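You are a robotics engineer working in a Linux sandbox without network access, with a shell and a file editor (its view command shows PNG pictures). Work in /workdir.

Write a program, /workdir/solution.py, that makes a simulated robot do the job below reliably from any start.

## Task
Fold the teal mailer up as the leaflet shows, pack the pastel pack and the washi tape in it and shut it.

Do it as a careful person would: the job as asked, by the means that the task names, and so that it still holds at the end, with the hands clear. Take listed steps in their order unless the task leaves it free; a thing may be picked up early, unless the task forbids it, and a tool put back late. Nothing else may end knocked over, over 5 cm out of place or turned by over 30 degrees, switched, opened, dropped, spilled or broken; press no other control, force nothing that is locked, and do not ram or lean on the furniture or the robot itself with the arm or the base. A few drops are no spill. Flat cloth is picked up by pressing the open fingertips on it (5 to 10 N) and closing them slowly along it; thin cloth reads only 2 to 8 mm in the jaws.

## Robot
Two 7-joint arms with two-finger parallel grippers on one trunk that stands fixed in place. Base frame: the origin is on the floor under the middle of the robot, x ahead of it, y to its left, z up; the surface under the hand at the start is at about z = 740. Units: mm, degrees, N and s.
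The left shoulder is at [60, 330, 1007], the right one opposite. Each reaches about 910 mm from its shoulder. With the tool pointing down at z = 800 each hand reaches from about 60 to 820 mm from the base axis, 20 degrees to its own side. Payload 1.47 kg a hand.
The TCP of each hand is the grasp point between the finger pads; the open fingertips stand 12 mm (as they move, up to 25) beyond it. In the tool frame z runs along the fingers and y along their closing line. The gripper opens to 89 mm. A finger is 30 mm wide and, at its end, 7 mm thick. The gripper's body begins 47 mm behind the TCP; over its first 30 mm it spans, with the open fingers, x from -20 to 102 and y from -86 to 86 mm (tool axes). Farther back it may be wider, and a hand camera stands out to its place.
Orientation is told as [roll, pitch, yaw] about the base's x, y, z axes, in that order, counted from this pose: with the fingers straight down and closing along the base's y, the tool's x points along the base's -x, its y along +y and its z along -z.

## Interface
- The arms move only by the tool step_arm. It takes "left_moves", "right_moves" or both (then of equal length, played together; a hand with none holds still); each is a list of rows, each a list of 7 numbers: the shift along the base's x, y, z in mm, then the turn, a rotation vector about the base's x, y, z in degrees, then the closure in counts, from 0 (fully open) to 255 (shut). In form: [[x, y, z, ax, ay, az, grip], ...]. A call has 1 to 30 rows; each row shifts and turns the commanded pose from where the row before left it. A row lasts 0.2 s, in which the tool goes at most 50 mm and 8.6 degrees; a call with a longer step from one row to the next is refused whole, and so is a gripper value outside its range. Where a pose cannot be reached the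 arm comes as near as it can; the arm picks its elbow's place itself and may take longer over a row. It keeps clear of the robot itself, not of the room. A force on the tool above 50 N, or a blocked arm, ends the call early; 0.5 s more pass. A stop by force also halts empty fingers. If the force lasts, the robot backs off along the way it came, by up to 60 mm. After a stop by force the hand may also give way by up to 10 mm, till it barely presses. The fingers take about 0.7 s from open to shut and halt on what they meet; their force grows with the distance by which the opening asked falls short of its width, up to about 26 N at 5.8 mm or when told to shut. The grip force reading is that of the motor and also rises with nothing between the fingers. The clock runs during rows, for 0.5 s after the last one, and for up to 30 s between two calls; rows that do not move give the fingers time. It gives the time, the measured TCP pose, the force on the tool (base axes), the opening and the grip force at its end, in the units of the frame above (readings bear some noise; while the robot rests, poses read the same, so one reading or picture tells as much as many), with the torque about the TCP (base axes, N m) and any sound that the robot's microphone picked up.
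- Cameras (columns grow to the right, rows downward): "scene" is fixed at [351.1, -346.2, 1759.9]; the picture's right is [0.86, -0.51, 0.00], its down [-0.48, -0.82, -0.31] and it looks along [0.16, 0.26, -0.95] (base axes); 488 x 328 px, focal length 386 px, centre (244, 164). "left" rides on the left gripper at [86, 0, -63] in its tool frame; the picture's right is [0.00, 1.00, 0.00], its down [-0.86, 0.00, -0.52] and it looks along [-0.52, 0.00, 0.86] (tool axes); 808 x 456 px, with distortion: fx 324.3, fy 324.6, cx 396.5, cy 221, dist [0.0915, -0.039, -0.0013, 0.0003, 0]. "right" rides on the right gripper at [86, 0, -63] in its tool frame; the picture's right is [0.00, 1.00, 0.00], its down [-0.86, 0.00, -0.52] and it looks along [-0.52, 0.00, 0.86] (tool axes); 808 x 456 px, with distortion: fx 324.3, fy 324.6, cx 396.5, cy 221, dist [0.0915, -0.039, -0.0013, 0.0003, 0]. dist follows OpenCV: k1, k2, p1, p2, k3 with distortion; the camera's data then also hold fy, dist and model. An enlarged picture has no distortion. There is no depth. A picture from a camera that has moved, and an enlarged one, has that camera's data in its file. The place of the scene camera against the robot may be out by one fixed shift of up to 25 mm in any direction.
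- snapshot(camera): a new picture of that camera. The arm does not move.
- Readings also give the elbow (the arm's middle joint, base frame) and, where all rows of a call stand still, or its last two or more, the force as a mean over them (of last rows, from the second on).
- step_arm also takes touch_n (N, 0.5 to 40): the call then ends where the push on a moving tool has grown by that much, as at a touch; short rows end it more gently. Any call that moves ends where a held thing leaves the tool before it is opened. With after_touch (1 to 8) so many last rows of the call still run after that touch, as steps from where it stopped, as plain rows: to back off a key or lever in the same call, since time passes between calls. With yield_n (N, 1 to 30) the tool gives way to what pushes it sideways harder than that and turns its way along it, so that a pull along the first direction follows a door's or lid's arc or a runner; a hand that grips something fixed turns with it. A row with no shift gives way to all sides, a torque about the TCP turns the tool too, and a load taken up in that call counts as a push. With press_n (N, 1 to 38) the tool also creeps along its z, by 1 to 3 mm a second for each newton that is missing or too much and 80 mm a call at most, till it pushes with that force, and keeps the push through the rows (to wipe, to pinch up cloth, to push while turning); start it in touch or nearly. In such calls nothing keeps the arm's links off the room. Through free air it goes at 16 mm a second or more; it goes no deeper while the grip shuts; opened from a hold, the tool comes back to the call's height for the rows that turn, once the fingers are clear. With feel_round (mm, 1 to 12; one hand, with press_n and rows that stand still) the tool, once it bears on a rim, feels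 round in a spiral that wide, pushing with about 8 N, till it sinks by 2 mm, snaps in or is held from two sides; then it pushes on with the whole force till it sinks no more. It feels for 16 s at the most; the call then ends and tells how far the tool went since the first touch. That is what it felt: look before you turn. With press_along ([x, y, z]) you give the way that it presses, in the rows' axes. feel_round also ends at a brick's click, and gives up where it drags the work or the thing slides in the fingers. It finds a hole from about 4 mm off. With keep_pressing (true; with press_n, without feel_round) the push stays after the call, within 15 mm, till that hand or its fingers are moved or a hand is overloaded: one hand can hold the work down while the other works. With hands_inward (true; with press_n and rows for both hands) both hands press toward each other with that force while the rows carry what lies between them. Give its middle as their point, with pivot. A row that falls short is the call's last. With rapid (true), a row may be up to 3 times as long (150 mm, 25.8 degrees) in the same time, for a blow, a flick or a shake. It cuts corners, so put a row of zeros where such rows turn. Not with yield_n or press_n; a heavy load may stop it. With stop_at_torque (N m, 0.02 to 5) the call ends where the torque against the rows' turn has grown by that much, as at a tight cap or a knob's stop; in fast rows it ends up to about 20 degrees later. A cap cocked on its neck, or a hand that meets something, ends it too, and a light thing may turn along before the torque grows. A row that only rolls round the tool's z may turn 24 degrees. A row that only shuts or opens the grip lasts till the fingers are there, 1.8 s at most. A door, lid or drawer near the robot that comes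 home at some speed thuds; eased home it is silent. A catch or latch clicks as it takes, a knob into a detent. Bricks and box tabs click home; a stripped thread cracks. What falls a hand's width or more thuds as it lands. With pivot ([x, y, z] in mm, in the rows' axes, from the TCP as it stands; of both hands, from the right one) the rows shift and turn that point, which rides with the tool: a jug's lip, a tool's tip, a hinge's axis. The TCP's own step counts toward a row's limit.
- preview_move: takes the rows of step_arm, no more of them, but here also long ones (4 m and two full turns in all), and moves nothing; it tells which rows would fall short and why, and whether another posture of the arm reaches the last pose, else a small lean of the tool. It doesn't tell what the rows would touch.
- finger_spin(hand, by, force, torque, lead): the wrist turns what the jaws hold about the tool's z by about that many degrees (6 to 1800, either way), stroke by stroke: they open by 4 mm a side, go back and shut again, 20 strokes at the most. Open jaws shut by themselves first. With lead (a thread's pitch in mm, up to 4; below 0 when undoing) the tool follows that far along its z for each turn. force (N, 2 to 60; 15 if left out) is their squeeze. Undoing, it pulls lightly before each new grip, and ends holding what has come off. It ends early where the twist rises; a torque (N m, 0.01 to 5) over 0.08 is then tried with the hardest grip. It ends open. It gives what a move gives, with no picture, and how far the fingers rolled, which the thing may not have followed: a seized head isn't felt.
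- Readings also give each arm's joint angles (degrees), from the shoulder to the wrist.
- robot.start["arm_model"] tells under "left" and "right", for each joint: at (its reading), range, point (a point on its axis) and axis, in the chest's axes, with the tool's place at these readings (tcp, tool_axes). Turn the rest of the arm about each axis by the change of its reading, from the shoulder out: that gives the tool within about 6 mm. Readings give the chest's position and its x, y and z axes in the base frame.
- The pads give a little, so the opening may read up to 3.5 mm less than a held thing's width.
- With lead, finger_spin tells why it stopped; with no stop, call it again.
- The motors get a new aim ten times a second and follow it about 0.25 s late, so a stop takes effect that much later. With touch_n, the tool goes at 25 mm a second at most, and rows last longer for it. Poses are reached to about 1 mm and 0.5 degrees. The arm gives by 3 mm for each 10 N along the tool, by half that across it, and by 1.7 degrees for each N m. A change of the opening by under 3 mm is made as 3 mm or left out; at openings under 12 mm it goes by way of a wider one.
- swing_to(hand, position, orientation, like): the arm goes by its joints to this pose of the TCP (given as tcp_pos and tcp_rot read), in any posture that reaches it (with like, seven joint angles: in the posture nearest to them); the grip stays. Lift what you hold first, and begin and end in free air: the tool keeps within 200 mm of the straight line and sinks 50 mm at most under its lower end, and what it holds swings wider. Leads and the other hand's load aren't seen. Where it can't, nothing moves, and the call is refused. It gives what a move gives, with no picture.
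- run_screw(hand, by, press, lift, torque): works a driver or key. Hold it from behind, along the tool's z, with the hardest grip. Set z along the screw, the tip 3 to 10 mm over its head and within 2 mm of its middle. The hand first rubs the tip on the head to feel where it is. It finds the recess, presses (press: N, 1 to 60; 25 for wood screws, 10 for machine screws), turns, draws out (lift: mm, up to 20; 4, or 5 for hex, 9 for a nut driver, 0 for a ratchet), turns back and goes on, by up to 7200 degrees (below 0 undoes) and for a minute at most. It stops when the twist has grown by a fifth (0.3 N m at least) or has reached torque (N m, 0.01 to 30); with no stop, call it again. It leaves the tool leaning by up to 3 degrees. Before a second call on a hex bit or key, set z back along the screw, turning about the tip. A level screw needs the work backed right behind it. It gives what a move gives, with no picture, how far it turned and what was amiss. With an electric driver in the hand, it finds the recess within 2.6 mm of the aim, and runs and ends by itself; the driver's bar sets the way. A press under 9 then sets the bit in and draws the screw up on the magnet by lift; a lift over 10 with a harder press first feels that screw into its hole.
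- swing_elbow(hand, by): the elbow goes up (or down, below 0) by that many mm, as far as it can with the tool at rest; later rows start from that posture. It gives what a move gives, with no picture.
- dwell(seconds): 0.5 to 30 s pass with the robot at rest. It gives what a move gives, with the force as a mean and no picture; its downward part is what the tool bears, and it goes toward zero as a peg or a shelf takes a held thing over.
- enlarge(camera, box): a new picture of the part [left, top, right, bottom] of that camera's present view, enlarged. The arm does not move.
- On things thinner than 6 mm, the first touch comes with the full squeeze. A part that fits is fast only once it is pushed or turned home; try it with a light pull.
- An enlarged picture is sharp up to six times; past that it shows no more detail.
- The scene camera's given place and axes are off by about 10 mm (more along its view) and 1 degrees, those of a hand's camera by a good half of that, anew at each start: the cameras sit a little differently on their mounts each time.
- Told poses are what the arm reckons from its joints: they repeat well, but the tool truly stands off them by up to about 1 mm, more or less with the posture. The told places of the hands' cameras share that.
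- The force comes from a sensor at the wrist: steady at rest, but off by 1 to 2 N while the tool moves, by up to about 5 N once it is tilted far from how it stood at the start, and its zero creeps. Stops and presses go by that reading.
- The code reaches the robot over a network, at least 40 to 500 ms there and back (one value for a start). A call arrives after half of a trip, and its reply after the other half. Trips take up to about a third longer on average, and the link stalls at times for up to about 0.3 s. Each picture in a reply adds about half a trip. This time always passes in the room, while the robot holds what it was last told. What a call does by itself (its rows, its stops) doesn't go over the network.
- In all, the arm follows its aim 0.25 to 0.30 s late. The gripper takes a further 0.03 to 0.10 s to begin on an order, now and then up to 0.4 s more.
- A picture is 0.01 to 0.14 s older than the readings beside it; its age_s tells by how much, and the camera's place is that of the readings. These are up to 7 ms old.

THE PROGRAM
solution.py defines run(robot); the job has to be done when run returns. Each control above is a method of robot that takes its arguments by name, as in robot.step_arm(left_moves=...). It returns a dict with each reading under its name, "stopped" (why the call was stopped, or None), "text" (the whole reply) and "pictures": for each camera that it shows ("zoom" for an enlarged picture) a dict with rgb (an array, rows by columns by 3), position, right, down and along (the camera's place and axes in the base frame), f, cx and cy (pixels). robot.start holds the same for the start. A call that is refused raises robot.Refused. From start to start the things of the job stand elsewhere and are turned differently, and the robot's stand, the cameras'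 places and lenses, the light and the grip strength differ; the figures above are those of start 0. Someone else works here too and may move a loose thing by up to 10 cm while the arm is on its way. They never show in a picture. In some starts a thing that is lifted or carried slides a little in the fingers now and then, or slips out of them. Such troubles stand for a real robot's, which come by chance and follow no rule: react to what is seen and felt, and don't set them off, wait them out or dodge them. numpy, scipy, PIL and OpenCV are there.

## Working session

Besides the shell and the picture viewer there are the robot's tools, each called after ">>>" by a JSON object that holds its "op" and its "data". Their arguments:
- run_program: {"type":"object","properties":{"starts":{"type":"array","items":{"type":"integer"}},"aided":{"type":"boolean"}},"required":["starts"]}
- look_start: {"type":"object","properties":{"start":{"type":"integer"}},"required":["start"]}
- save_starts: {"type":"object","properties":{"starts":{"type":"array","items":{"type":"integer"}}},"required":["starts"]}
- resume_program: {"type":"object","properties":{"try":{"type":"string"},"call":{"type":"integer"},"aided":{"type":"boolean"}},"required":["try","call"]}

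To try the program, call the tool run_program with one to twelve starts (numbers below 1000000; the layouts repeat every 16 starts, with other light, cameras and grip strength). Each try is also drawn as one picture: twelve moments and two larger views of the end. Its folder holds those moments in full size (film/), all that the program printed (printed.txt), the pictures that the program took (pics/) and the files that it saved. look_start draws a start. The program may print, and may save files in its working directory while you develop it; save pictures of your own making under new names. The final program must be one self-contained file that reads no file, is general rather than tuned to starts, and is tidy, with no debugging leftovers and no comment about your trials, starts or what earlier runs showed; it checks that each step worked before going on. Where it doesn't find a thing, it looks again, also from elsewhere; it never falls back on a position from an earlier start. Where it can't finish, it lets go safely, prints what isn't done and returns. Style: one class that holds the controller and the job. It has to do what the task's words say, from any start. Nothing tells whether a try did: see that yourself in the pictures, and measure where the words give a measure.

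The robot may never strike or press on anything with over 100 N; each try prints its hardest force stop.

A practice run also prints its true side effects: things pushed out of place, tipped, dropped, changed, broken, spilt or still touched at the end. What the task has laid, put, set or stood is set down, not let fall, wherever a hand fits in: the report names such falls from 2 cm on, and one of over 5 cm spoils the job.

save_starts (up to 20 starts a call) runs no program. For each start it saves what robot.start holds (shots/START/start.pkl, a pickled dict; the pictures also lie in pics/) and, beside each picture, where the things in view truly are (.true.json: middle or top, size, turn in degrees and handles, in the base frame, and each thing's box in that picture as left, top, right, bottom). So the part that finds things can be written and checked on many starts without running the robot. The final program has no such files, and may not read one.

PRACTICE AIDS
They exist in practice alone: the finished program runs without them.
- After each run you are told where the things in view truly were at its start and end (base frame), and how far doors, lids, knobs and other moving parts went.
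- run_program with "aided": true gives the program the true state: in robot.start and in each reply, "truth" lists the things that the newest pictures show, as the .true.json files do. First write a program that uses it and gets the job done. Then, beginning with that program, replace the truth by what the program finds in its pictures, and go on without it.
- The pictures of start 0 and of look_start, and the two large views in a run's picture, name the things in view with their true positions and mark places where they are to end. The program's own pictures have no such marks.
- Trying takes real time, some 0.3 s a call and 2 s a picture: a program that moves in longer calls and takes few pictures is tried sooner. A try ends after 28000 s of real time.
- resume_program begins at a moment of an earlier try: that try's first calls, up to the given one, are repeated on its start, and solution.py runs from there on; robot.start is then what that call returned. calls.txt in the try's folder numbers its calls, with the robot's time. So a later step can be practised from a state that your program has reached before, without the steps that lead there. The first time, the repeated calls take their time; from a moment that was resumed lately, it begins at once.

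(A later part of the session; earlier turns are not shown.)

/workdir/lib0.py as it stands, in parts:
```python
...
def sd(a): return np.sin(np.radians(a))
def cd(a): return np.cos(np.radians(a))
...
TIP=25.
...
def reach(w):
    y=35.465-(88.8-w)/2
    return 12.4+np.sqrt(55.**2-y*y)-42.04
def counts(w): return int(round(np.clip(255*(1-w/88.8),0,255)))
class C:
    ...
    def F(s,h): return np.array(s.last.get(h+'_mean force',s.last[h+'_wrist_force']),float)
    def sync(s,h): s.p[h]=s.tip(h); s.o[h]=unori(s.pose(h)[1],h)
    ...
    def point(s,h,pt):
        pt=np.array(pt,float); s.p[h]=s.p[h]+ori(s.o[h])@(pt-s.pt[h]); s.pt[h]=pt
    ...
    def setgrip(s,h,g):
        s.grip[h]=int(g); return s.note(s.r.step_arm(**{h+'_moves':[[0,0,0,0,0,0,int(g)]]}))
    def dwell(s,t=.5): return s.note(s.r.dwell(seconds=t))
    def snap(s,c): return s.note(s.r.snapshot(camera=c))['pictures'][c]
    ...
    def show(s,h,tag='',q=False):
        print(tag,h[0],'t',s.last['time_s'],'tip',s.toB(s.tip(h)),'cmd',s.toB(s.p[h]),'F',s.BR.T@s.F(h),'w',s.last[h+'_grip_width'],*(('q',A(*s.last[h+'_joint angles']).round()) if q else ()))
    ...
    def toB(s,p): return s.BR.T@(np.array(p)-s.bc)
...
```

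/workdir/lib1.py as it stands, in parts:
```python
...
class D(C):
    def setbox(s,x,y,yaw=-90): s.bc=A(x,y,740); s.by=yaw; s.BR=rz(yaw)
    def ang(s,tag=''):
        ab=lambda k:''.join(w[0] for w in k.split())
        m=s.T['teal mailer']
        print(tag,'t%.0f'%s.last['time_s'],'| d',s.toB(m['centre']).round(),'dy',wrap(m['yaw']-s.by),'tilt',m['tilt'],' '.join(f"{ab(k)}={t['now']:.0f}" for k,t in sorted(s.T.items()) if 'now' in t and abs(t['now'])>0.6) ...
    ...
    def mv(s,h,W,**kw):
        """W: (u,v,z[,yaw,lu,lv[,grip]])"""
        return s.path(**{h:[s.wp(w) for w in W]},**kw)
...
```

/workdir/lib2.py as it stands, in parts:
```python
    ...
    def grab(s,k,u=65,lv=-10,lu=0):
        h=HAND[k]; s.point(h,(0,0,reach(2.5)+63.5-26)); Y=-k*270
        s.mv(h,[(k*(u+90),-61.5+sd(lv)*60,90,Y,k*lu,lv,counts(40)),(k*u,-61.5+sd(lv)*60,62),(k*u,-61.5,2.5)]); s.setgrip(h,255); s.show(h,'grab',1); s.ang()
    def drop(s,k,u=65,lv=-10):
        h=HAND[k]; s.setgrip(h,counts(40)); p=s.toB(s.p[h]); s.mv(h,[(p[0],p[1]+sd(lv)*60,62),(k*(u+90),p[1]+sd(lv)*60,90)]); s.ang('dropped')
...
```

View /workdir/runs/031_start6/film.png

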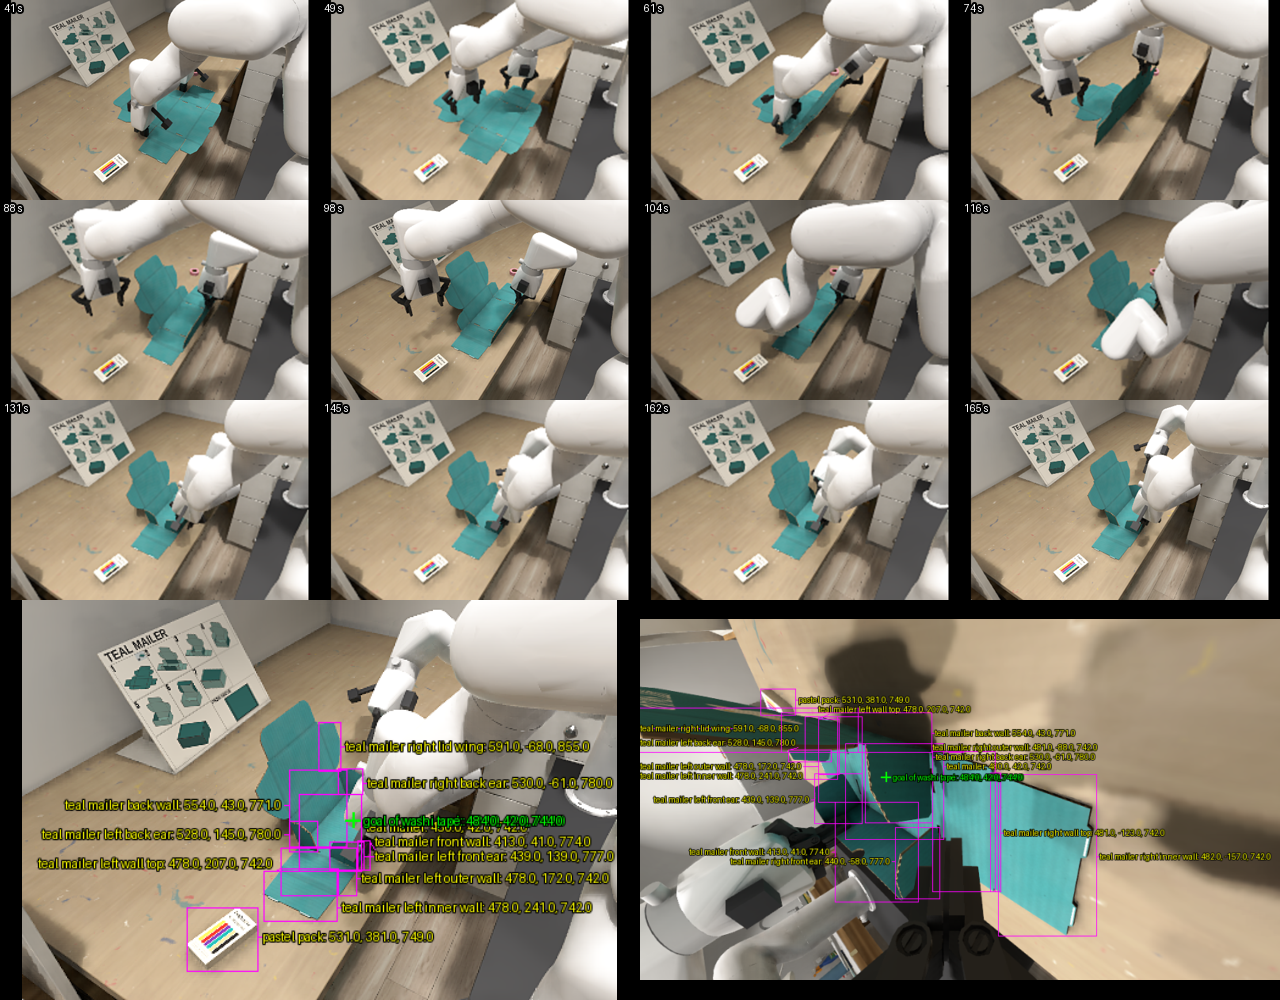

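```bash
cd /workdir; cat > lib3.py <<'EOF'
    def flap(s,k):
        a=HAND[-k]; h=HAND[k]; s.point(a,(0,0,reach(2.5)+63.5-26)); s.point(h,(0,0,TIP)); u=s.toB(s.p[a])[0]; v=-25
        s.mv(a,[(u,-61.5,52,k*270,-k*8,0)]); s.ang('lifted')
        s.mv(h,[(k*255,v,70,-k*180,k*45,0,255),(k*248,v,18),(k*212,v,18)]); s.show(h,'under',1); s.ang()
        s.mv(a,[(u,-61.5,2.5)]); s.ang('lowered')
        def at(b): return (k*(82+135*cd(b)),v,135*sd(b)-24)
        s.mv(h,[at(b) for b in (20,28,36,45)]); s.show(h); s.ang()
        s.mv(h,[(k*156,-10,86),(k*130,0,96),(k*102,0,100)]); s.show(h); s.ang()
        s.mv(h,[(k*75,0,96),(k*58,0,82),(k*52,0,64)]); s.show(h); s.ang()
        s.mv(h,[(k*58,0,44)]); s.show(h,'',1); s.ang(); s.dwell(3); s.snap('right')
        s.mv(h,[(k*52,0,64),(k*58,0,82),(k*75,0,100),(k*102,0,112),(k*160,0,115),(k*170,0,150)]); s.ang('flap done')
EOF
cat > e15.py <<'EOF'
def run(robot):
    c=D(robot); c.setbox(480,40); c.snap('scene')
    c.flap(1); c.snap('scene')
EOF
cat lib0.py lib1.py lib2.py lib3.py e15.py > solution.py
```

```text
(no output)
```

>>> {"op": "resume_program", "data": {"try": "runs/031_start6", "call": 69, "aided": true}}

```text
start 6: the program ran to its end; ended at 183 s after 12 calls; force stops 1, the hardest at 56 N; side effects: swap box front is still touched; picture: runs/032_start6/film.png
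truly, at the start (base frame, mm): teal mailer middle [578.0, 28.0, 741.0], turned -54.0 degrees; pastel pack middle [531.0, 381.0, 749.0], turned 167.0 degrees; teal mailer inside top [582.0, 30.0, 743.0], turned -54.0 degrees; washi tape middle [543.0, -285.0, 749.0], turned -82.0 degrees; teal mailer right front ear middle [577.0, -125.0, 741.0], turned to -0.0 degrees (shut 90.0, open 0.0); teal mailer right inner wall middle [697.0, -132.0, 741.0], turned to 0.0 degrees (shut 90.0, open 0.0); teal mailer right wall top middle [676.0, -105.0, 741.0], turned to 0.0 degrees (shut 90.0, open 0.0); teal mailer left inner wall middle [460.0, 189.0, 741.0], turned to 0.0 degrees (shut 90.0, open 0.0); teal mailer right outer wall middle [656.0, -77.0, 741.0], turned to 0.0 degrees (shut 90.0, open 0.0); teal mailer left wall top middle [481.0, 161.0, 741.0], turned to 0.0 degrees (shut 90.0, open 0.0); teal mailer left outer wall middle [501.0, 133.0, 741.0], turned to 0.0 degrees (shut 90.0, open 0.0); teal mailer left back ear middle [580.0, 181.0, 741.0], turned to 0.0 degrees (shut 90.0, open 0.0); teal mailer front wall middle [504.0, -27.0, 741.0], turned to 0.0 degrees (shut 90.0, open 0.0); teal mailer left front ear middle [432.0, 72.0, 741.0], turned to -0.0 degrees (shut 90.0, open 0.0); teal mailer left lid wing middle [662.0, 227.0, 741.0], turned to 0.0 degrees (shut 90.0, open 0.0); teal mailer right back ear middle [725.0, -16.0, 741.0], turned to 0.0 degrees (shut 90.0, open 0.0)
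truly, at the end (base frame, mm): teal mailer middle [481.0, 44.0, 742.0], turned -90.0 degrees; pastel pack middle [531.0, 381.0, 749.0], turned 167.0 degrees; teal mailer left front ear middle [446.0, 142.0, 772.0], turned to 83.5 degrees (shut 90.0, open 0.0); teal mailer front wall middle [419.0, 43.0, 773.0], turned to 89.7 degrees (shut 90.0, open 0.0); teal mailer right inner wall middle [482.0, -90.0, 825.0], turned to 38.1 degrees (shut 90.0, open 0.0); teal mailer left outer wall middle [480.0, 174.0, 742.0], turned to 0.0 degrees (shut 90.0, open 0.0); teal mailer left back ear middle [532.0, 147.0, 780.0], turned to 72.9 degrees (shut 90.0, open 0.0); teal mailer right wall top middle [482.0, -97.0, 792.0], turned to 19.1 degrees (shut 90.0, open 0.0); teal mailer left wall top middle [480.0, 209.0, 742.0], turned to 0.0 degrees (shut 90.0, open 0.0); teal mailer left inner wall middle [479.0, 243.0, 742.0], turned to -0.0 degrees (shut 90.0, open 0.0); teal mailer right lid wing middle [601.0, -65.0, 851.0], turned to 0.2 degrees (shut 90.0, open 0.0); teal mailer right outer wall middle [482.0, -75.0, 765.0], turned to 49.0 degrees (shut 90.0, open 0.0); teal mailer back wall middle [557.0, 45.0, 770.0], turned to 62.3 degrees (shut 90.0, open 0.0); teal mailer right back ear middle [534.0, -59.0, 780.0], turned to 71.8 degrees (shut 90.0, open 0.0); teal mailer left lid wing middle [599.0, 155.0, 851.0], turned to 0.2 degrees (shut 90.0, open 0.0); teal mailer lid middle [600.0, 45.0, 850.0], turned to -0.2 degrees (shut 90.0, open 0.0)
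truly, parts that move: teal mailer right front ear turns from 90 (shut) to 0 (open) degrees: -0 at the start, -0 to 142.5 on the way, 81 at the end; teal mailer right inner wall turns from 90 (shut) to 0 (open) degrees: 0 at the start, 0 to 68.5 on the way, 38.1 at the end; teal mailer right wall top turns from 90 (shut) to 0 (open) degrees: 0 at the start, 0 to 30.5 on the way, 19.1 at the end; teal mailer left inner wall turns from 90 (shut) to 0 (open) degrees: 0 at the start, 0 to 0 on the way, -0 at the end; teal mailer right outer wall turns from 90 (shut) to 0 (open) degrees: 0 at the start, -2.5 to 91.1 on the way, 49 at the end; teal mailer left wall top turns from 90 (shut) to 0 (open) degrees: 0 at the start, 0 to 0.1 on the way, 0 at the end; teal mailer left outer wall turns from 90 (shut) to 0 (open) degrees: 0 at the start, -0.4 to 0.2 on the way, 0 at the end; teal mailer left back ear turns from 90 (shut) to 0 (open) degrees: 0 at the start, 0 to 128.8 on the way, 72.9 at the end
lifted t167 | d [-1. -5. 27.] dy 0.0 tilt 24 bw=63 fw=66 lbe=73 lfe=84 rbe=72
under r t 168.7 tip [212.8 -25.3  17.8] cmd [212. -25.  18.] F [ 1.2  0.4 -0.5] w 0.0 q [ 131.  -26. -129.  140.   49.   34.  -45.]
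 t169 | d [-2. -5. 27.] dy 0.0 tilt 24 bw=61 fw=66 lbe=73 lfe=84 rbe=72 riw=3 row=6 rwt=3
lowered t170 | d [-2.  1.  2.] dy 0.0 tilt 0 bw=61 fw=89 lbe=73 lfe=84 rbe=72 riw=7 row=13 rwt=7
 r t 171.5 tip [177.6 -25.4  71.2] cmd [177.5 -25.   71.5] F [ 0.6 -0.3 -0.7] w 0.0
 t172 | d [-2.  1.  2.] dy 0.0 tilt 0 bw=61 fw=89 lbe=73 lfe=84 rbe=72 riw=7 row=41 rwt=8
 r t 172.8 tip [102.3   0.6 100.3] cmd [102.  -0. 100.] F [ 1.1 -0.2 -0.4] w 0.0
 t173 | d [-2.  1.  2.] dy 0.0 tilt 0 bw=61 fw=89 lbe=73 lfe=84 rbe=87 riw=5 row=85 rwt=6
  off right 9.3 0.3
 r t 174.2 tip [54.5  2.7 72.6] cmd [52. -0. 64.] F [ 8.6 -3.  20.5] w 0.0
 t174 | d [-4.  1.  1.] dy 1.0 tilt 0 bw=61 fw=89 lbe=73 lfe=84 rbe=96 riw=63 row=91 rwt=30
  # ['stops so far: 1, the hardest at 56 N', 'stopped in row 1 (right hand): the force on the tool passed its limit at 56 N (the readings are from after the stop); the commanded pose is now the measured one']
 r t 175.4 tip [54.6  3.2 72.4] cmd [54.6  3.2 72.4] F [ 1.2 -1.7  4.7] w 0.0 q [ 149.  -28. -122.  131.   51.   23.  -26.]
 t175 | d [-5.  2.  2.] dy 1.0 tilt 0 bw=62 fw=90 lbe=73 lfe=84 rbe=95 riw=68 row=90 rwt=28
  # ['stops so far: 1, the hardest at 56 N']
flap done t182 | d [-4.  1.  1.] dy 0.0 tilt 0 bw=62 fw=90 lbe=73 lfe=84 rbe=72 riw=38 row=49 rwt=19
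```

```bash
cd /workdir; cat > lib3.py <<'EOF'
    def flap(s,k):
        a=HAND[-k]; h=HAND[k]; s.point(a,(0,0,reach(2.5)+63.5-26)); s.point(h,(0,0,TIP)); u=s.toB(s.p[a])[0]; v=-25
        s.mv(a,[(u,-61.5,52,k*270,-k*8,0)]); s.ang('lifted')
        s.mv(h,[(k*255,v,70,-k*180,k*45,0,255),(k*248,v,18),(k*212,v,18)]); s.show(h,'under',1); s.ang()
        s.mv(a,[(u,-61.5,2.5)]); s.ang('lowered')
        def at(b): return (k*(82+135*cd(b)),v,135*sd(b)-24)
        s.mv(h,[at(b) for b in (20,28,36,45)]+[(k*156,-10,86),(k*130,0,96),(k*102,0,100),(k*75,0,98),(k*62,0,90)]); s.show(h); s.ang()
        s.dwell(3)
        s.mv(h,[(k*75,0,100),(k*102,0,108),(k*160,0,112),(k*170,0,150)]); s.ang('flap done')
    def fing(s,u,v,z,w,*o): return (u,v,z-TIP+reach(w),*(o or (None,0,0)),counts(w))
    def earpress(s,k):
        h=HAND[k]; s.point(h,(0,0,TIP)); u=k*101
        s.mv(h,[s.fing(u,6,100,75,-k*270,0,0),s.fing(u,6,74,75)]); s.ang('above')
        for w,v,z in((75,6,66),(62,2,62),(46,0,57),(34,0,52),(24,0,47)):
            s.mv(h,[s.fing(u,v,z,w)],quiet=True); s.show(h,w); s.ang()
    def roll(s,k):
        h=HAND[k]; s.point(h,(0,0,TIP))
        def f(u,z,w,*o): return s.fing(k*(u+w/2),-5,z,w,*o)
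        s.mv(h,[f(160,160,46,0,0,0),f(160,92,46),f(68,92,46)]); s.show(h,'',1); s.ang()
        for W in([f(57,80,46),f(57,70,46)],[f(57,55,46)],[f(57,40,46)],[f(68,28,34)],[f(79,20,22)],[f(86,20,16)]):
            r=s.mv(h,W); s.show(h); s.ang()
            if r['stopped']: return
        s.snap(h); r=s.setgrip(h,255); print(r['text'][-300:]); s.show(h); s.ang()
        s.setgrip(h,counts(50)); s.ang(); s.mv(h,[f(69,110,50)]); s.ang()
EOF
cat > e15.py <<'EOF'
def run(robot):
    c=D(robot); c.setbox(480,42); c.snap('scene')
    c.flap(1); c.mv('left',[(-65,-61.5,2.5,270,-8,-15)]); c.drop(-1,lv=-15); c.earpress(-1); c.snap('scene'); c.roll(1); c.snap('scene')
EOF
cat lib0.py lib1.py lib2.py lib3.py e15.py > solution.py
```

```text
(no output)
```

>>> {"op": "resume_program", "data": {"try": "runs/031_start6", "call": 69, "aided": true}}

```text
start 6: the program ran to its end; ended at 202 s after 23 calls; force stops 1, the hardest at 64 N; side effects: swap box left front ear is still touched; swap box left back ear is still touched; swap box right side is still touched; picture: runs/033_start6/film.png
truly, at the start (base frame, mm): teal mailer middle [578.0, 28.0, 741.0], turned -54.0 degrees; pastel pack middle [531.0, 381.0, 749.0], turned 167.0 degrees; teal mailer inside top [582.0, 30.0, 743.0], turned -54.0 degrees; washi tape middle [543.0, -285.0, 749.0], turned -82.0 degrees; teal mailer right front ear middle [577.0, -125.0, 741.0], turned to -0.0 degrees (shut 90.0, open 0.0); teal mailer right inner wall middle [697.0, -132.0, 741.0], turned to 0.0 degrees (shut 90.0, open 0.0); teal mailer right wall top middle [676.0, -105.0, 741.0], turned to 0.0 degrees (shut 90.0, open 0.0); teal mailer left inner wall middle [460.0, 189.0, 741.0], turned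 to 0.0 degrees (shut 90.0, open 0.0); teal mailer right outer wall middle [656.0, -77.0, 741.0], turned to 0.0 degrees (shut 90.0, open 0.0); teal mailer left wall top middle [481.0, 161.0, 741.0], turned to 0.0 degrees (shut 90.0, open 0.0); teal mailer left outer wall middle [501.0, 133.0, 741.0], turned to 0.0 degrees (shut 90.0, open 0.0); teal mailer left back ear middle [580.0, 181.0, 741.0], turned to 0.0 degrees (shut 90.0, open 0.0); teal mailer front wall middle [504.0, -27.0, 741.0], turned to 0.0 degrees (shut 90.0, open 0.0); teal mailer left front ear middle [432.0, 72.0, 741.0], turned to -0.0 degrees (shut 90.0, open 0.0); teal mailer left lid wing middle [662.0, 227.0, 741.0], turned to 0.0 degrees (shut 90.0, open 0.0); teal mailer right back ear middle [725.0, -16.0, 741.0], turned to 0.0 degrees (shut 90.0, open 0.0)
truly, at the end (base frame, mm): teal mailer middle [481.0, 46.0, 741.0], turned -89.0 degrees; pastel pack middle [531.0, 381.0, 749.0], turned 167.0 degrees; teal mailer inside top [485.0, 46.0, 743.0], turned -89.0 degrees; washi tape middle [543.0, -285.0, 749.0], turned -82.0 degrees; teal mailer right inner wall middle [483.0, -40.0, 840.0], turned to -0.8 degrees (shut 90.0, open 0.0); teal mailer right wall top middle [483.0, -52.0, 808.0], turned to 21.0 degrees (shut 90.0, open 0.0); teal mailer left back ear middle [516.0, 150.0, 772.0], turned to 71.3 degrees (shut 90.0, open 0.0); teal mailer right outer wall middle [483.0, -53.0, 773.0], turned to 89.6 degrees (shut 90.0, open 0.0); teal mailer left front ear middle [443.0, 143.0, 773.0], turned to 83.2 degrees (shut 90.0, open 0.0); teal mailer right front ear middle [447.0, -50.0, 773.0], turned to 89.5 degrees (shut 90.0, open 0.0); teal mailer right back ear middle [518.0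, -49.0, 773.0], turned to 89.5 degrees (shut 90.0, open 0.0); teal mailer left outer wall middle [479.0, 176.0, 742.0], turned to 0.1 degrees (shut 90.0, open 0.0); teal mailer left lid wing middle [546.0, 157.0, 865.0], turned to 0.2 degrees (shut 90.0, open 0.0); teal mailer right lid wing middle [550.0, -64.0, 865.0], turned to 0.2 degrees (shut 90.0, open 0.0); teal mailer left wall top middle [478.0, 210.0, 742.0], turned to 0.0 degrees (shut 90.0, open 0.0); teal mailer front wall middle [418.0, 44.0, 773.0], turned to 86.3 degrees (shut 90.0, open 0.0)
truly, parts that move: teal mailer right front ear turns from 90 (shut) to 0 (open) degrees: -0 at the start, -0 to 90.1 on the way, 89.5 at the end; teal mailer right inner wall turns from 90 (shut) to 0 (open) degrees: 0 at the start, -0.8 to 13.8 on the way, -0.8 at the end; teal mailer right wall top turns from 90 (shut) to 0 (open) degrees: 0 at the start, 0 to 45 on the way, 21 at the end; teal mailer left inner wall turns from 90 (shut) to 0 (open) degrees: 0 at the start, 0 to 0 on the way, -0 at the end; teal mailer right outer wall turns from 90 (shut) to 0 (open) degrees: 0 at the start, 0 to 90.4 on the way, 89.6 at the end; teal mailer left wall top turns from 90 (shut) to 0 (open) degrees: 0 at the start, 0 to 0 on the way, 0 at the end; teal mailer left outer wall turns from 90 (shut) to 0 (open) degrees: 0 at the start, 0 to 0.1 on the way, 0.1 at the end; teal mailer left back ear turns from 90 (shut) to 0 (open) degrees: 0 at the start, 0 to 72.9 on the way, 71.3 at the end
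90 riw=14 row=90 rwt=44
flap done t178 | d [ 1. -0.  2.] dy 0.0 tilt 0 bw=61 fw=89 lbe=73 lfe=84 rbe=72 rfe=86 riw=1 row=48 rwt=22
dropped t182 | d [-3.  1.  1.] dy 1.0 tilt 0 bw=61 fw=69 lbe=73 lfe=84 rbe=72 rfe=81 riw=1 row=48 rwt=22
above t184 | d [-3.  1.  1.] dy 1.0 tilt 0 bw=61 fw=69 lbe=73 lfe=84 rbe=72 rfe=81 riw=1 row=48 rwt=22
75 l t 185.2 tip [-100.9    6.3   59.6] cmd [-101.     6.    58.4] F [ 0.3 -1.2  3.1] w 75.2
 t185 | d [-3.  1.  2.] dy 1.0 tilt 0 bw=61 fw=69 lbe=73 lfe=84 rbe=72 rfe=81 riw=1 row=48 rwt=22
62 l t 186.2 tip [-101.1    3.1   60.4] cmd [-101.     2.    57.7] F [-1.2 -0.1  5.1] w 62.3
 t186 | d [-3.  1.  1.] dy 1.0 tilt 0 bw=69 fw=68 lbe=72 lfe=83 rbe=72 rfe=81 riw=1 row=48 rwt=22
46 l t 187.8 tip [-100.7    1.6   58.2] cmd [-101.     0.    55.5] F [-0.5  0.   5.8] w 44.6
 t188 | d [-3.  1.  1.] dy 1.0 tilt 0 bw=80 fw=76 lbe=72 lfe=84 rbe=72 rfe=81 riw=1 row=43 rwt=22
34 l t 189.3 tip [-101.1    1.8   55.1] cmd [-101.     0.    51.8] F [ 0.5 -0.   6.5] w 33.5
 t189 | d [-3.  1.  1.] dy 1.0 tilt 0 bw=86 fw=82 lbe=72 lfe=84 rbe=72 rfe=81 riw=1 row=43 rwt=22
24 l t 190.2 tip [-101.     2.    51.7] cmd [-101.     0.    47.3] F [-0.4 -0.1  7.9] w 24.5
 t190 | d [-3.  1.  2.] dy 1.0 tilt 0 bw=88 fw=86 lbe=72 lfe=84 l=-1 rbe=72 rfe=81 riw=1 row=42 rwt=22
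 r t 197.1 tip [90.7 -4.7 90.3] cmd [91.  -5.  90.5] F [ 0.7 -0.   0.6] w 46.4 q [ 160.  -26. -121.  117.  -29.   53. -125.]
 t197 | d [-3.  1.  2.] dy 1.0 tilt 0 bw=89 fw=86 lbe=72 lfe=84 l=-2 rbe=88 rfe=87 riw=3 row=69 rwt=28
 r t 198.3 tip [80.2 -4.4 68.7] cmd [80.  -5.  68.5] F [ 1.2 -0.   1.5] w 46.4
 t198 | d [-3.  1.  1.] dy 1.0 tilt 0 bw=89 fw=87 lbe=72 lfe=84 l=-2 rbe=89 rfe=89 riw=2 row=82 rwt=26
  off right 6.5 0.6
 r t 199.3 tip [78.5 -4.  59.8] cmd [80.  -5.  53.5] F [ 2.2 -2.3 12.5] w 47.2
 t199 | d [-3.  1.  1.] dy 1.0 tilt 0 bw=89 fw=87 lbe=72 lfe=84 l=-2 rbe=89 rfe=89 riw=1 row=85 rwt=22
  off right 21.1 1.2
 r t 200.2 tip [74.5 -3.9 58.9] cmd [80.  -5.  38.5] F [ 3.2 -6.3 38.7] w 49.0
 t200 | d [-3.  1.  1.] dy 1.0 tilt 0 bw=89 fw=87 lbe=72 lfe=84 l=-2 rbe=89 rfe=89 row=87 rwt=22
  # ['stops so far: 1, the hardest at 64 N', 'stopped in row 1 (right hand): the force on the tool passed its limit at 64 N (the readings are from after the stop); the commanded pose is now the measured one']
 r t 201.3 tip [77.2 -4.  60.5] cmd [77.2 -4.  60.5] F [ 1.4 -2.9  5.7] w 40.7
 t201 | d [-4.  1.  1.] dy 1.0 tilt 0 bw=89 fw=86 lbe=71 lfe=83 l=-2 rbe=89 rfe=89 riw=-1 row=89 rwt=21
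```

```bash
cd /workdir; grep -n "" runs/033_start6/calls.txt | tail -12; python3 - <<'EOF'
s=open('lib3.py').read()
s=s.replace("[f(160,160,46,0,0,0),f(160,92,46),f(68,92,46)]","[f(195,160,46,0,0,0),f(195,92,46),f(150,92,46),f(68,92,46)]")
s=s.replace("if r['stopped']: return","if r['stopped'] or np.linalg.norm(s.F(h))>20: return")
open('lib3.py','w').write(s)
EOF
cat lib0.py lib1.py lib2.py lib3.py e15.py > solution.py
```

```text
81:81 185.2 s step_arm
82:82 186.2 s step_arm
83:83 187.8 s step_arm
84:84 189.3 s step_arm
85:85 190.2 s step_arm
86:86 190.5 s snapshot
87:87 197.1 s step_arm
88:88 198.3 s step_arm
89:89 199.3 s step_arm
90:90 200.2 s step_arm
91:91 201.3 s step_arm
92:92 201.6 s snapshot
```

>>> {"op": "resume_program", "data": {"try": "runs/031_start6", "call": 69, "aided": true}}

```text
start 6: the program ran to its end; ended at 212 s after 30 calls; force stops 0; side effects: swap box left front ear is still touched; swap box left back ear is still touched; swap box left dust is still touched; picture: runs/034_start6/film.png
truly, at the start (base frame, mm): teal mailer middle [578.0, 28.0, 741.0], turned -54.0 degrees; pastel pack middle [531.0, 381.0, 749.0], turned 167.0 degrees; teal mailer inside top [582.0, 30.0, 743.0], turned -54.0 degrees; washi tape middle [543.0, -285.0, 749.0], turned -82.0 degrees; teal mailer right front ear middle [577.0, -125.0, 741.0], turned to -0.0 degrees (shut 90.0, open 0.0); teal mailer right inner wall middle [697.0, -132.0, 741.0], turned to 0.0 degrees (shut 90.0, open 0.0); teal mailer right wall top middle [676.0, -105.0, 741.0], turned to 0.0 degrees (shut 90.0, open 0.0); teal mailer left inner wall middle [460.0, 189.0, 741.0], turned to 0.0 degrees (shut 90.0, open 0.0); teal mailer right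 outer wall middle [656.0, -77.0, 741.0], turned to 0.0 degrees (shut 90.0, open 0.0); teal mailer left wall top middle [481.0, 161.0, 741.0], turned to 0.0 degrees (shut 90.0, open 0.0); teal mailer left outer wall middle [501.0, 133.0, 741.0], turned to 0.0 degrees (shut 90.0, open 0.0); teal mailer left back ear middle [580.0, 181.0, 741.0], turned to 0.0 degrees (shut 90.0, open 0.0); teal mailer front wall middle [504.0, -27.0, 741.0], turned to 0.0 degrees (shut 90.0, open 0.0); teal mailer left front ear middle [432.0, 72.0, 741.0], turned to -0.0 degrees (shut 90.0, open 0.0); teal mailer left lid wing middle [662.0, 227.0, 741.0], turned to 0.0 degrees (shut 90.0, open 0.0); teal mailer right back ear middle [725.0, -16.0, 741.0], turned to 0.0 degrees (shut 90.0, open 0.0)
truly, at the end (base frame, mm): teal mailer middle [482.0, 43.0, 742.0], turned -89.0 degrees; pastel pack middle [531.0, 381.0, 749.0], turned 167.0 degrees; teal mailer inside top [486.0, 43.0, 743.0], turned -89.0 degrees; washi tape middle [543.0, -285.0, 749.0], turned -82.0 degrees; teal mailer left back ear middle [516.0, 148.0, 772.0], turned to 68.6 degrees (shut 90.0, open 0.0); teal mailer left front ear middle [445.0, 141.0, 772.0], turned to 80.3 degrees (shut 90.0, open 0.0); teal mailer right inner wall middle [485.0, -68.0, 815.0], turned to 37.6 degrees (shut 90.0, open 0.0); teal mailer right lid wing middle [550.0, -66.0, 866.0], turned to 0.2 degrees (shut 90.0, open 0.0); teal mailer left outer wall middle [480.0, 172.0, 742.0], turned to 0.4 degrees (shut 90.0, open 0.0); teal mailer left lid wing middle [545.0, 155.0, 865.0], turned to -0.0 degrees (shut 90.0, open 0.0); teal mailer right wall top middle [485.0, -95.0, 794.0], turned to 56.0 degrees (shut 90.0, open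 0.0); teal mailer left wall top middle [479.0, 207.0, 742.0], turned to 0.0 degrees (shut 90.0, open 0.0); teal mailer right front ear middle [450.0, -55.0, 773.0], turned to 85.8 degrees (shut 90.0, open 0.0); teal mailer right outer wall middle [485.0, -76.0, 767.0], turned to 50.7 degrees (shut 90.0, open 0.0); teal mailer right back ear middle [519.0, -53.0, 772.0], turned to 86.8 degrees (shut 90.0, open 0.0); teal mailer lid middle [548.0, 44.0, 865.0], turned to -3.2 degrees (shut 90.0, open 0.0)
truly, parts that move: teal mailer right front ear turns from 90 (shut) to 0 (open) degrees: -0 at the start, -0 to 90.1 on the way, 85.8 at the end; teal mailer right inner wall turns from 90 (shut) to 0 (open) degrees: 0 at the start, 0 to 66 on the way, 37.6 at the end; teal mailer right wall top turns from 90 (shut) to 0 (open) degrees: 0 at the start, 0 to 99.6 on the way, 56 at the end; teal mailer left inner wall turns from 90 (shut) to 0 (open) degrees: 0 at the start, 0 to 0 on the way, -0 at the end; teal mailer right outer wall turns from 90 (shut) to 0 (open) degrees: 0 at the start, 0 to 90.4 on the way, 50.7 at the end; teal mailer left wall top turns from 90 (shut) to 0 (open) degrees: 0 at the start, 0 to 0 on the way, 0 at the end; teal mailer left outer wall turns from 90 (shut) to 0 (open) degrees: 0 at the start, 0 to 0.5 on the way, 0.4 at the end; teal mailer left back ear turns from 90 (shut) to 0 (open) degrees: 0 at the start, 0 to 73 on the way, 68.6 at the end
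0 fw=77 lbe=72 lfe=83 rbe=72 rfe=81 riw=1 row=43 rwt=22
34 l t 189.3 tip [-100.9    1.6   55.1] cmd [-101.     0.    51.8] F [ 0.4 -0.2  6.7] w 33.5
 t189 | d [-3.  2.  1.] dy 1.0 tilt 0 bw=86 fw=83 lbe=72 lfe=84 rbe=72 rfe=81 riw=1 row=43 rwt=22
24 l t 190.3 tip [-100.7    2.2   51.7] cmd [-101.     0.    47.3] F [-0.4  0.   9. ] w 24.5
 t190 | d [-3.  2.  1.] dy 1.0 tilt 0 bw=88 fw=87 lbe=72 lfe=84 l=-1 rbe=72 rfe=81 riw=1 row=43 rwt=22
 r t 198.3 tip [91.5 -4.4 91. ] cmd [91.  -5.  90.5] F [ 1.6 -0.6  1. ] w 46.1 q [ 160.  -26. -121.  117.  -28.   52. -126.]
 t198 | d [-3.  2.  2.] dy 1.0 tilt 0 bw=89 fw=87 lbe=72 lfe=84 l=-3 rbe=90 rfe=90 riw=9 row=90 rwt=42
 r t 199.5 tip [80.1 -4.7 69.7] cmd [80.  -5.  68.5] F [ 1.  -0.6  2.2] w 46.4
 t200 | d [-3.  2.  1.] dy 1.0 tilt 0 bw=89 fw=88 lbe=72 lfe=84 l=-3 rbe=90 rfe=90 riw=12 row=90 rwt=72
 r t 200.5 tip [79.4 -4.6 54.5] cmd [80.  -5.  53.5] F [0.9 0.1 2.5] w 46.4
 t200 | d [-3.  2.  1.] dy 1.0 tilt 0 bw=90 fw=88 lbe=72 lfe=84 l=-3 rbe=90 rfe=90 riw=11 row=90 rwt=94
 r t 201.4 tip [78.9 -5.1 40.4] cmd [80.  -5.  38.5] F [ 0.1 -0.   3.7] w 46.4
 t201 | d [-3.  2.  1.] dy 1.0 tilt 0 bw=90 fw=88 lbe=72 lfe=84 l=-3 rbe=90 rfe=90 riw=25 row=90 rwt=100
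 r t 203.0 tip [83.8 -5.2 28.9] cmd [85.  -5.  27.8] F [-1.   0.1  2.8] w 34.9
 t203 | d [-3.  2.  1.] dy 1.0 tilt 0 bw=90 fw=88 lbe=72 lfe=84 l=-3 rbe=90 rfe=90 riw=48 row=90 rwt=100
  off right 7.2 0.5
 r t 204.0 tip [85.4 -5.6 25.8] cmd [90.  -5.  20.3] F [-4.9 -0.7  8.9] w 23.0
 t204 | d [-3.  2.  1.] dy 1.0 tilt 0 bw=90 fw=88 lbe=72 lfe=84 l=-3 rbe=90 rfe=90 riw=60 row=90 rwt=99
  off right 8.2 1.0
 r t 205.6 tip [87.8 -5.  25.8] cmd [94.  -5.  20.4] F [-5.9  0.1  8. ] w 22.0
 t206 | d [-1.  2.  1.] dy 1.0 tilt 0 bw=90 fw=88 lbe=71 lfe=83 l=-3 rbe=90 rfe=90 riw=64 row=89 rwt=97
er_force: 26.7
right_joint angles: [160.1, -36.9, -122.7, 119.0, -43.0, 46.9, -117.1]
right_elbow: [262.0, -355.9, 1223.8]
right joints allow a turn about the tool's z of: [300.0, -70.0]
chest position: [-0.1, 0.1, 1006.9]
chest axes: [[1.0, 0.0, 0.0003], [0.0, 1.0, -0.0001], [-0.0003, 0.0001, 1.0]]
 r t 207.4 tip [88.2 -4.9 25.8] cmd [94.  -5.  20.4] F [-5.4 -0.4  7.9] w 21.6
 t207 | d [-1.  2.  1.] dy 1.0 tilt 0 bw=90 fw=88 lbe=71 lfe=82 l=-3 rbe=90 rfe=90 riw=66 row=89 rwt=96
 t210 | d [-1.  2.  1.] dy 1.0 tilt 0 bw=90 fw=89 lbe=70 lfe=81 l=-3 rbe=89 rfe=89 riw=57 row=88 rwt=86
 t211 | d [-1.  2.  2.] dy 1.0 tilt 0 bw=90 fw=89 lbe=69 lfe=80 l=-3 rbe=87 rfe=86 riw=38 row=51 rwt=56
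```

```bash
cd /workdir; python3 - <<'EOF'
s=open('lib3.py').read()
a=s.index("    def roll(s,k)")
s=s[:a]+'''    def roll(s,k,tilt=10):
        h=HAND[k]; s.point(h,(0,0,TIP))
        def f(u,z,w,t=0):
            d=TIP-reach(w)
            return (k*(u+w/2*cd(t)+d*sd(t)),-5,z+w/2*sd(t)-d*cd(t),0,-k*t,0,counts(w))
        s.mv(h,[f(195,160,60),f(195,94,60),f(150,94,60),f(68,96,60),f(48,84,60),f(42,68,60),f(43,55,60),f(44,40,60)]); s.show(h,'',1); s.ang()
        for W in([f(50,26,56,tilt/2),f(53,22,56,tilt)],[f(62,14,47,tilt)],[f(69,11,40,tilt)],[f(76,12,32,tilt)],[f(82,13,24,tilt)],[f(87,13,16,tilt/2)]):
            r=s.mv(h,W,quiet=True); s.show(h); s.ang(); print([l for l in r['text'].split('\\n') if 'sound' in l or 'click' in l])
            if r['stopped'] or np.linalg.norm(s.F(h))>25: return
        s.snap(h); r=s.mv(h,[f(91,12,6)]*3); print([l for l in r['text'].split('\\n') if 'sound' in l or 'click' in l]); s.show(h); s.ang()
        s.setgrip(h,counts(50)); s.ang(); s.mv(h,[f(69,110,50)]); s.ang()
'''
open('lib3.py','w').write(s)
EOF
cat > e15.py <<'EOF'
def run(robot):
    c=D(robot); c.setbox(482,43); c.snap('scene')
    c.roll(1); c.snap('scene')
EOF
cat lib0.py lib1.py lib2.py lib3.py e15.py > solution.py
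```

```text
(no output)
```

>>> {"op": "resume_program", "data": {"try": "runs/034_start6", "call": 86, "aided": true}}

```text
start 6: the program ran to its end; ended at 213 s after 14 calls; force stops 0; side effects: swap box left front ear is still touched; swap box left back ear is still touched; swap box left dust is still touched; picture: runs/035_start6/film.png
truly, at the start (base frame, mm): teal mailer middle [578.0, 28.0, 741.0], turned -54.0 degrees; pastel pack middle [531.0, 381.0, 749.0], turned 167.0 degrees; teal mailer inside top [582.0, 30.0, 743.0], turned -54.0 degrees; washi tape middle [543.0, -285.0, 749.0], turned -82.0 degrees; teal mailer right front ear middle [577.0, -125.0, 741.0], turned to -0.0 degrees (shut 90.0, open 0.0); teal mailer right inner wall middle [697.0, -132.0, 741.0], turned to 0.0 degrees (shut 90.0, open 0.0); teal mailer right wall top middle [676.0, -105.0, 741.0], turned to 0.0 degrees (shut 90.0, open 0.0); teal mailer left inner wall middle [460.0, 189.0, 741.0], turned to 0.0 degrees (shut 90.0, open 0.0); teal mailer right outer wall middle [656.0, -77.0, 741.0], turned to 0.0 degrees (shut 90.0, open 0.0); teal mailer left wall top middle [481.0, 161.0, 741.0], turned to 0.0 degrees (shut 90.0, open 0.0); teal mailer left outer wall middle [501.0, 133.0, 741.0], turned to 0.0 degrees (shut 90.0, open 0.0); teal mailer left back ear middle [580.0, 181.0, 741.0], turned to 0.0 degrees (shut 90.0, open 0.0); teal mailer front wall middle [504.0, -27.0, 741.0], turned to 0.0 degrees (shut 90.0, open 0.0); teal mailer left front ear middle [432.0, 72.0, 741.0], turned to -0.0 degrees (shut 90.0, open 0.0); teal mailer left lid wing middle [662.0, 227.0, 741.0], turned to 0.0 degrees (shut 90.0, open 0.0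); teal mailer right back ear middle [725.0, -16.0, 741.0], turned to 0.0 degrees (shut 90.0, open 0.0)
truly, at the end (base frame, mm): teal mailer middle [483.0, 43.0, 742.0], turned -89.0 degrees; pastel pack middle [531.0, 381.0, 749.0], turned 167.0 degrees; teal mailer inside top [487.0, 43.0, 743.0], turned -89.0 degrees; washi tape middle [543.0, -285.0, 749.0], turned -82.0 degrees; teal mailer left front ear middle [446.0, 142.0, 772.0], turned to 81.0 degrees (shut 90.0, open 0.0); teal mailer left back ear middle [517.0, 149.0, 772.0], turned to 68.8 degrees (shut 90.0, open 0.0); teal mailer right wall top middle [484.0, -52.0, 805.0], turned to 80.0 degrees (shut 90.0, open 0.0); teal mailer right lid wing middle [548.0, -66.0, 866.0], turned to 0.2 degrees (shut 90.0, open 0.0); teal mailer left outer wall middle [481.0, 173.0, 742.0], turned to 0.6 degrees (shut 90.0, open 0.0); teal mailer left lid wing middle [545.0, 155.0, 865.0], turned to -0.2 degrees (shut 90.0, open 0.0); teal mailer left wall top middle [481.0, 208.0, 742.0], turned to -0.0 degrees (shut 90.0, open 0.0); teal mailer right inner wall middle [484.0, -48.0, 775.0], turned to 99.2 degrees (shut 90.0, open 0.0); teal mailer right outer wall middle [484.0, -55.0, 773.0], turned to 89.6 degrees (shut 90.0, open 0.0); teal mailer right front ear middle [450.0, -52.0, 773.0], turned to 89.5 degrees (shut 90.0, open 0.0); teal mailer right back ear middle [518.0, -51.0, 772.0], turned to 89.6 degrees (shut 90.0, open 0.0); teal mailer lid middle [546.0, 44.0, 864.0], turned to -1.9 degrees (shut 90.0, open 0.0)
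truly, parts that move: teal mailer right front ear turns from 90 (shut) to 0 (open) degrees: -0 at the start, -0 to 90.1 on the way, 89.5 at the end; teal mailer right inner wall turns from 90 (shut) to 0 (open) degrees: 0 at the start, 0 to 104.3 on the way, 99.2 at the end; teal mailer right wall top turns from 90 (shut) to 0 (open) degrees: 0 at the start, 0 to 99.6 on the way, 80 at the end; teal mailer left inner wall turns from 90 (shut) to 0 (open) degrees: 0 at the start, 0 to 0 on the way, -0 at the end; teal mailer right outer wall turns from 90 (shut) to 0 (open) degrees: 0 at the start, 0 to 90.4 on the way, 89.6 at the end; teal mailer left wall top turns from 90 (shut) to 0 (open) degrees: 0 at the start, 0 to 0 on the way, -0 at the end; teal mailer left outer wall turns from 90 (shut) to 0 (open) degrees: 0 at the start, 0 to 0.6 on the way, 0.6 at the end; teal mailer left back ear turns from 90 (shut) to 0 (open) degrees: 0 at the start, 0 to 73 on the way, 68.8 at the end
 r t 199.4 tip [73.2 -4.1 37.2] cmd [74.  -5.  36.2] F [ 0.4 -0.   2.7] w 60.8 q [ 163.  -37. -123.  115.  -41.   50. -116.]
 t199 | d [-2.  0.  1.] dy 1.0 tilt 0 bw=90 fw=88 lbe=72 lfe=84 l=-1 rbe=90 rfe=90 riw=16 row=90 rwt=100
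 r t 200.6 tip [81.  -5.  24.7] cmd [81.1 -5.  23.9] F [-0.7 -0.8  2.1] w 56.9
 t201 | d [-2.  0.  1.] dy 1.0 tilt 0 bw=90 fw=88 lbe=72 lfe=84 l=-1 rbe=90 rfe=90 riw=38 row=90 rwt=100
[]
 r t 202.2 tip [85.5 -4.7 16.9] cmd [85.4 -5.  16.5] F [-0.9  0.6  1.6] w 47.2
 t202 | d [-2.  0.  1.] dy 1.0 tilt 0 bw=90 fw=88 lbe=72 lfe=84 l=-1 rbe=90 rfe=90 riw=52 row=90 rwt=99
[]
 r t 203.7 tip [88.2 -4.2 14. ] cmd [88.8 -5.  13.7] F [-1.2 -1.1  0.9] w 40.3
 t204 | d [-2.  0.  1.] dy 1.0 tilt 0 bw=90 fw=88 lbe=72 lfe=83 l=-1 rbe=90 rfe=90 riw=58 row=90 rwt=99
[]
 r t 205.3 tip [90.7 -4.4 14.7] cmd [91.8 -5.  14.7] F [-2.6 -0.4  0.8] w 34.9
 t205 | d [ 1. -0.  2.] dy 1.0 tilt 0 bw=90 fw=88 lbe=69 lfe=81 l=-1 rbe=90 rfe=90 riw=62 row=89 rwt=98
[]
 r t 206.2 tip [92.7 -4.6 16.1] cmd [93.8 -5.  15.4] F [-2.1 -0.4  2. ] w 27.7
 t206 | d [ 1. -0.  2.] dy 1.0 tilt 0 bw=90 fw=88 lbe=69 lfe=81 l=-1 rbe=90 rfe=90 riw=86 row=90 rwt=80
[]
 r t 207.8 tip [94.4 -4.  15.6] cmd [94.9 -5.  14. ] F [-0.5 -0.6  2.9] w 18.4
 t208 | d [1. 1. 1.] dy 1.0 tilt 0 bw=90 fw=88 lbe=68 lfe=80 l=-1 rbe=90 rfe=90 riw=103 row=90 rwt=71
[]
[]
 r t 209.4 tip [94.8 -4.  14.1] cmd [94. -5. 12.] F [ 0.8 -1.4  5.1] w 9.7
 t209 | d [0. 1. 1.] dy 1.0 tilt 0 bw=90 fw=88 lbe=69 lfe=81 l=-1 rbe=90 rfe=90 riw=104 row=90 rwt=76
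 t211 | d [0. 1. 2.] dy 1.0 tilt 0 bw=90 fw=88 lbe=69 lfe=81 l=-1 rbe=90 rfe=90 riw=100 row=90 rwt=79
 t213 | d [0. 1. 2.] dy 1.0 tilt 0 bw=90 fw=88 lbe=69 lfe=81 l=-2 rbe=90 rfe=90 riw=99 row=90 rwt=80
```

```bash
cd /workdir; tail -3 runs/035_start6/calls.txt; cat >> lib3.py <<'EOF'
    def seat(s,k):
        h=HAND[k]; s.point(h,(0,0,TIP))
        s.mv(h,[(k*94,-5,100,0,0,0,255),(k*94,-5,72)])
        for z in (65,62,59,56):
            r=s.mv(h,[(k*94,-5,z)],quiet=True); s.show(h); s.ang(); print([l for l in r['text'].split('\n') if not l.startswith(('left_','right_','chest','time_s')) and 'joints allow' not in l])
        s.mv(h,[(k*94,-5,110)]); s.ang()
EOF
cat > e15.py <<'EOF'
def run(robot):
    c=D(robot); c.setbox(483,43); c.snap('scene')
    c.seat(1); c.snap('scene'); c.mv('left',[(-101,0,100),(-200,0,150)]); c.ang('released')
    c.r.swing_to(hand='right',position=[440,-150,950],orientation=[0,0,90],like=[50,-15,-30,120,-8,75,105]); c.dwell(); c.sync('right'); c.show('right','',1)
    c.grab(1,u=55,lv=0); c.flap(-1); c.roll(-1); c.seat(-1); c.snap('scene')
EOF
cat lib0.py lib1.py lib2.py lib3.py e15.py > solution.py
```

```text
98 211.3 s step_arm
99 212.7 s step_arm
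100 212.9 s snapshot
```

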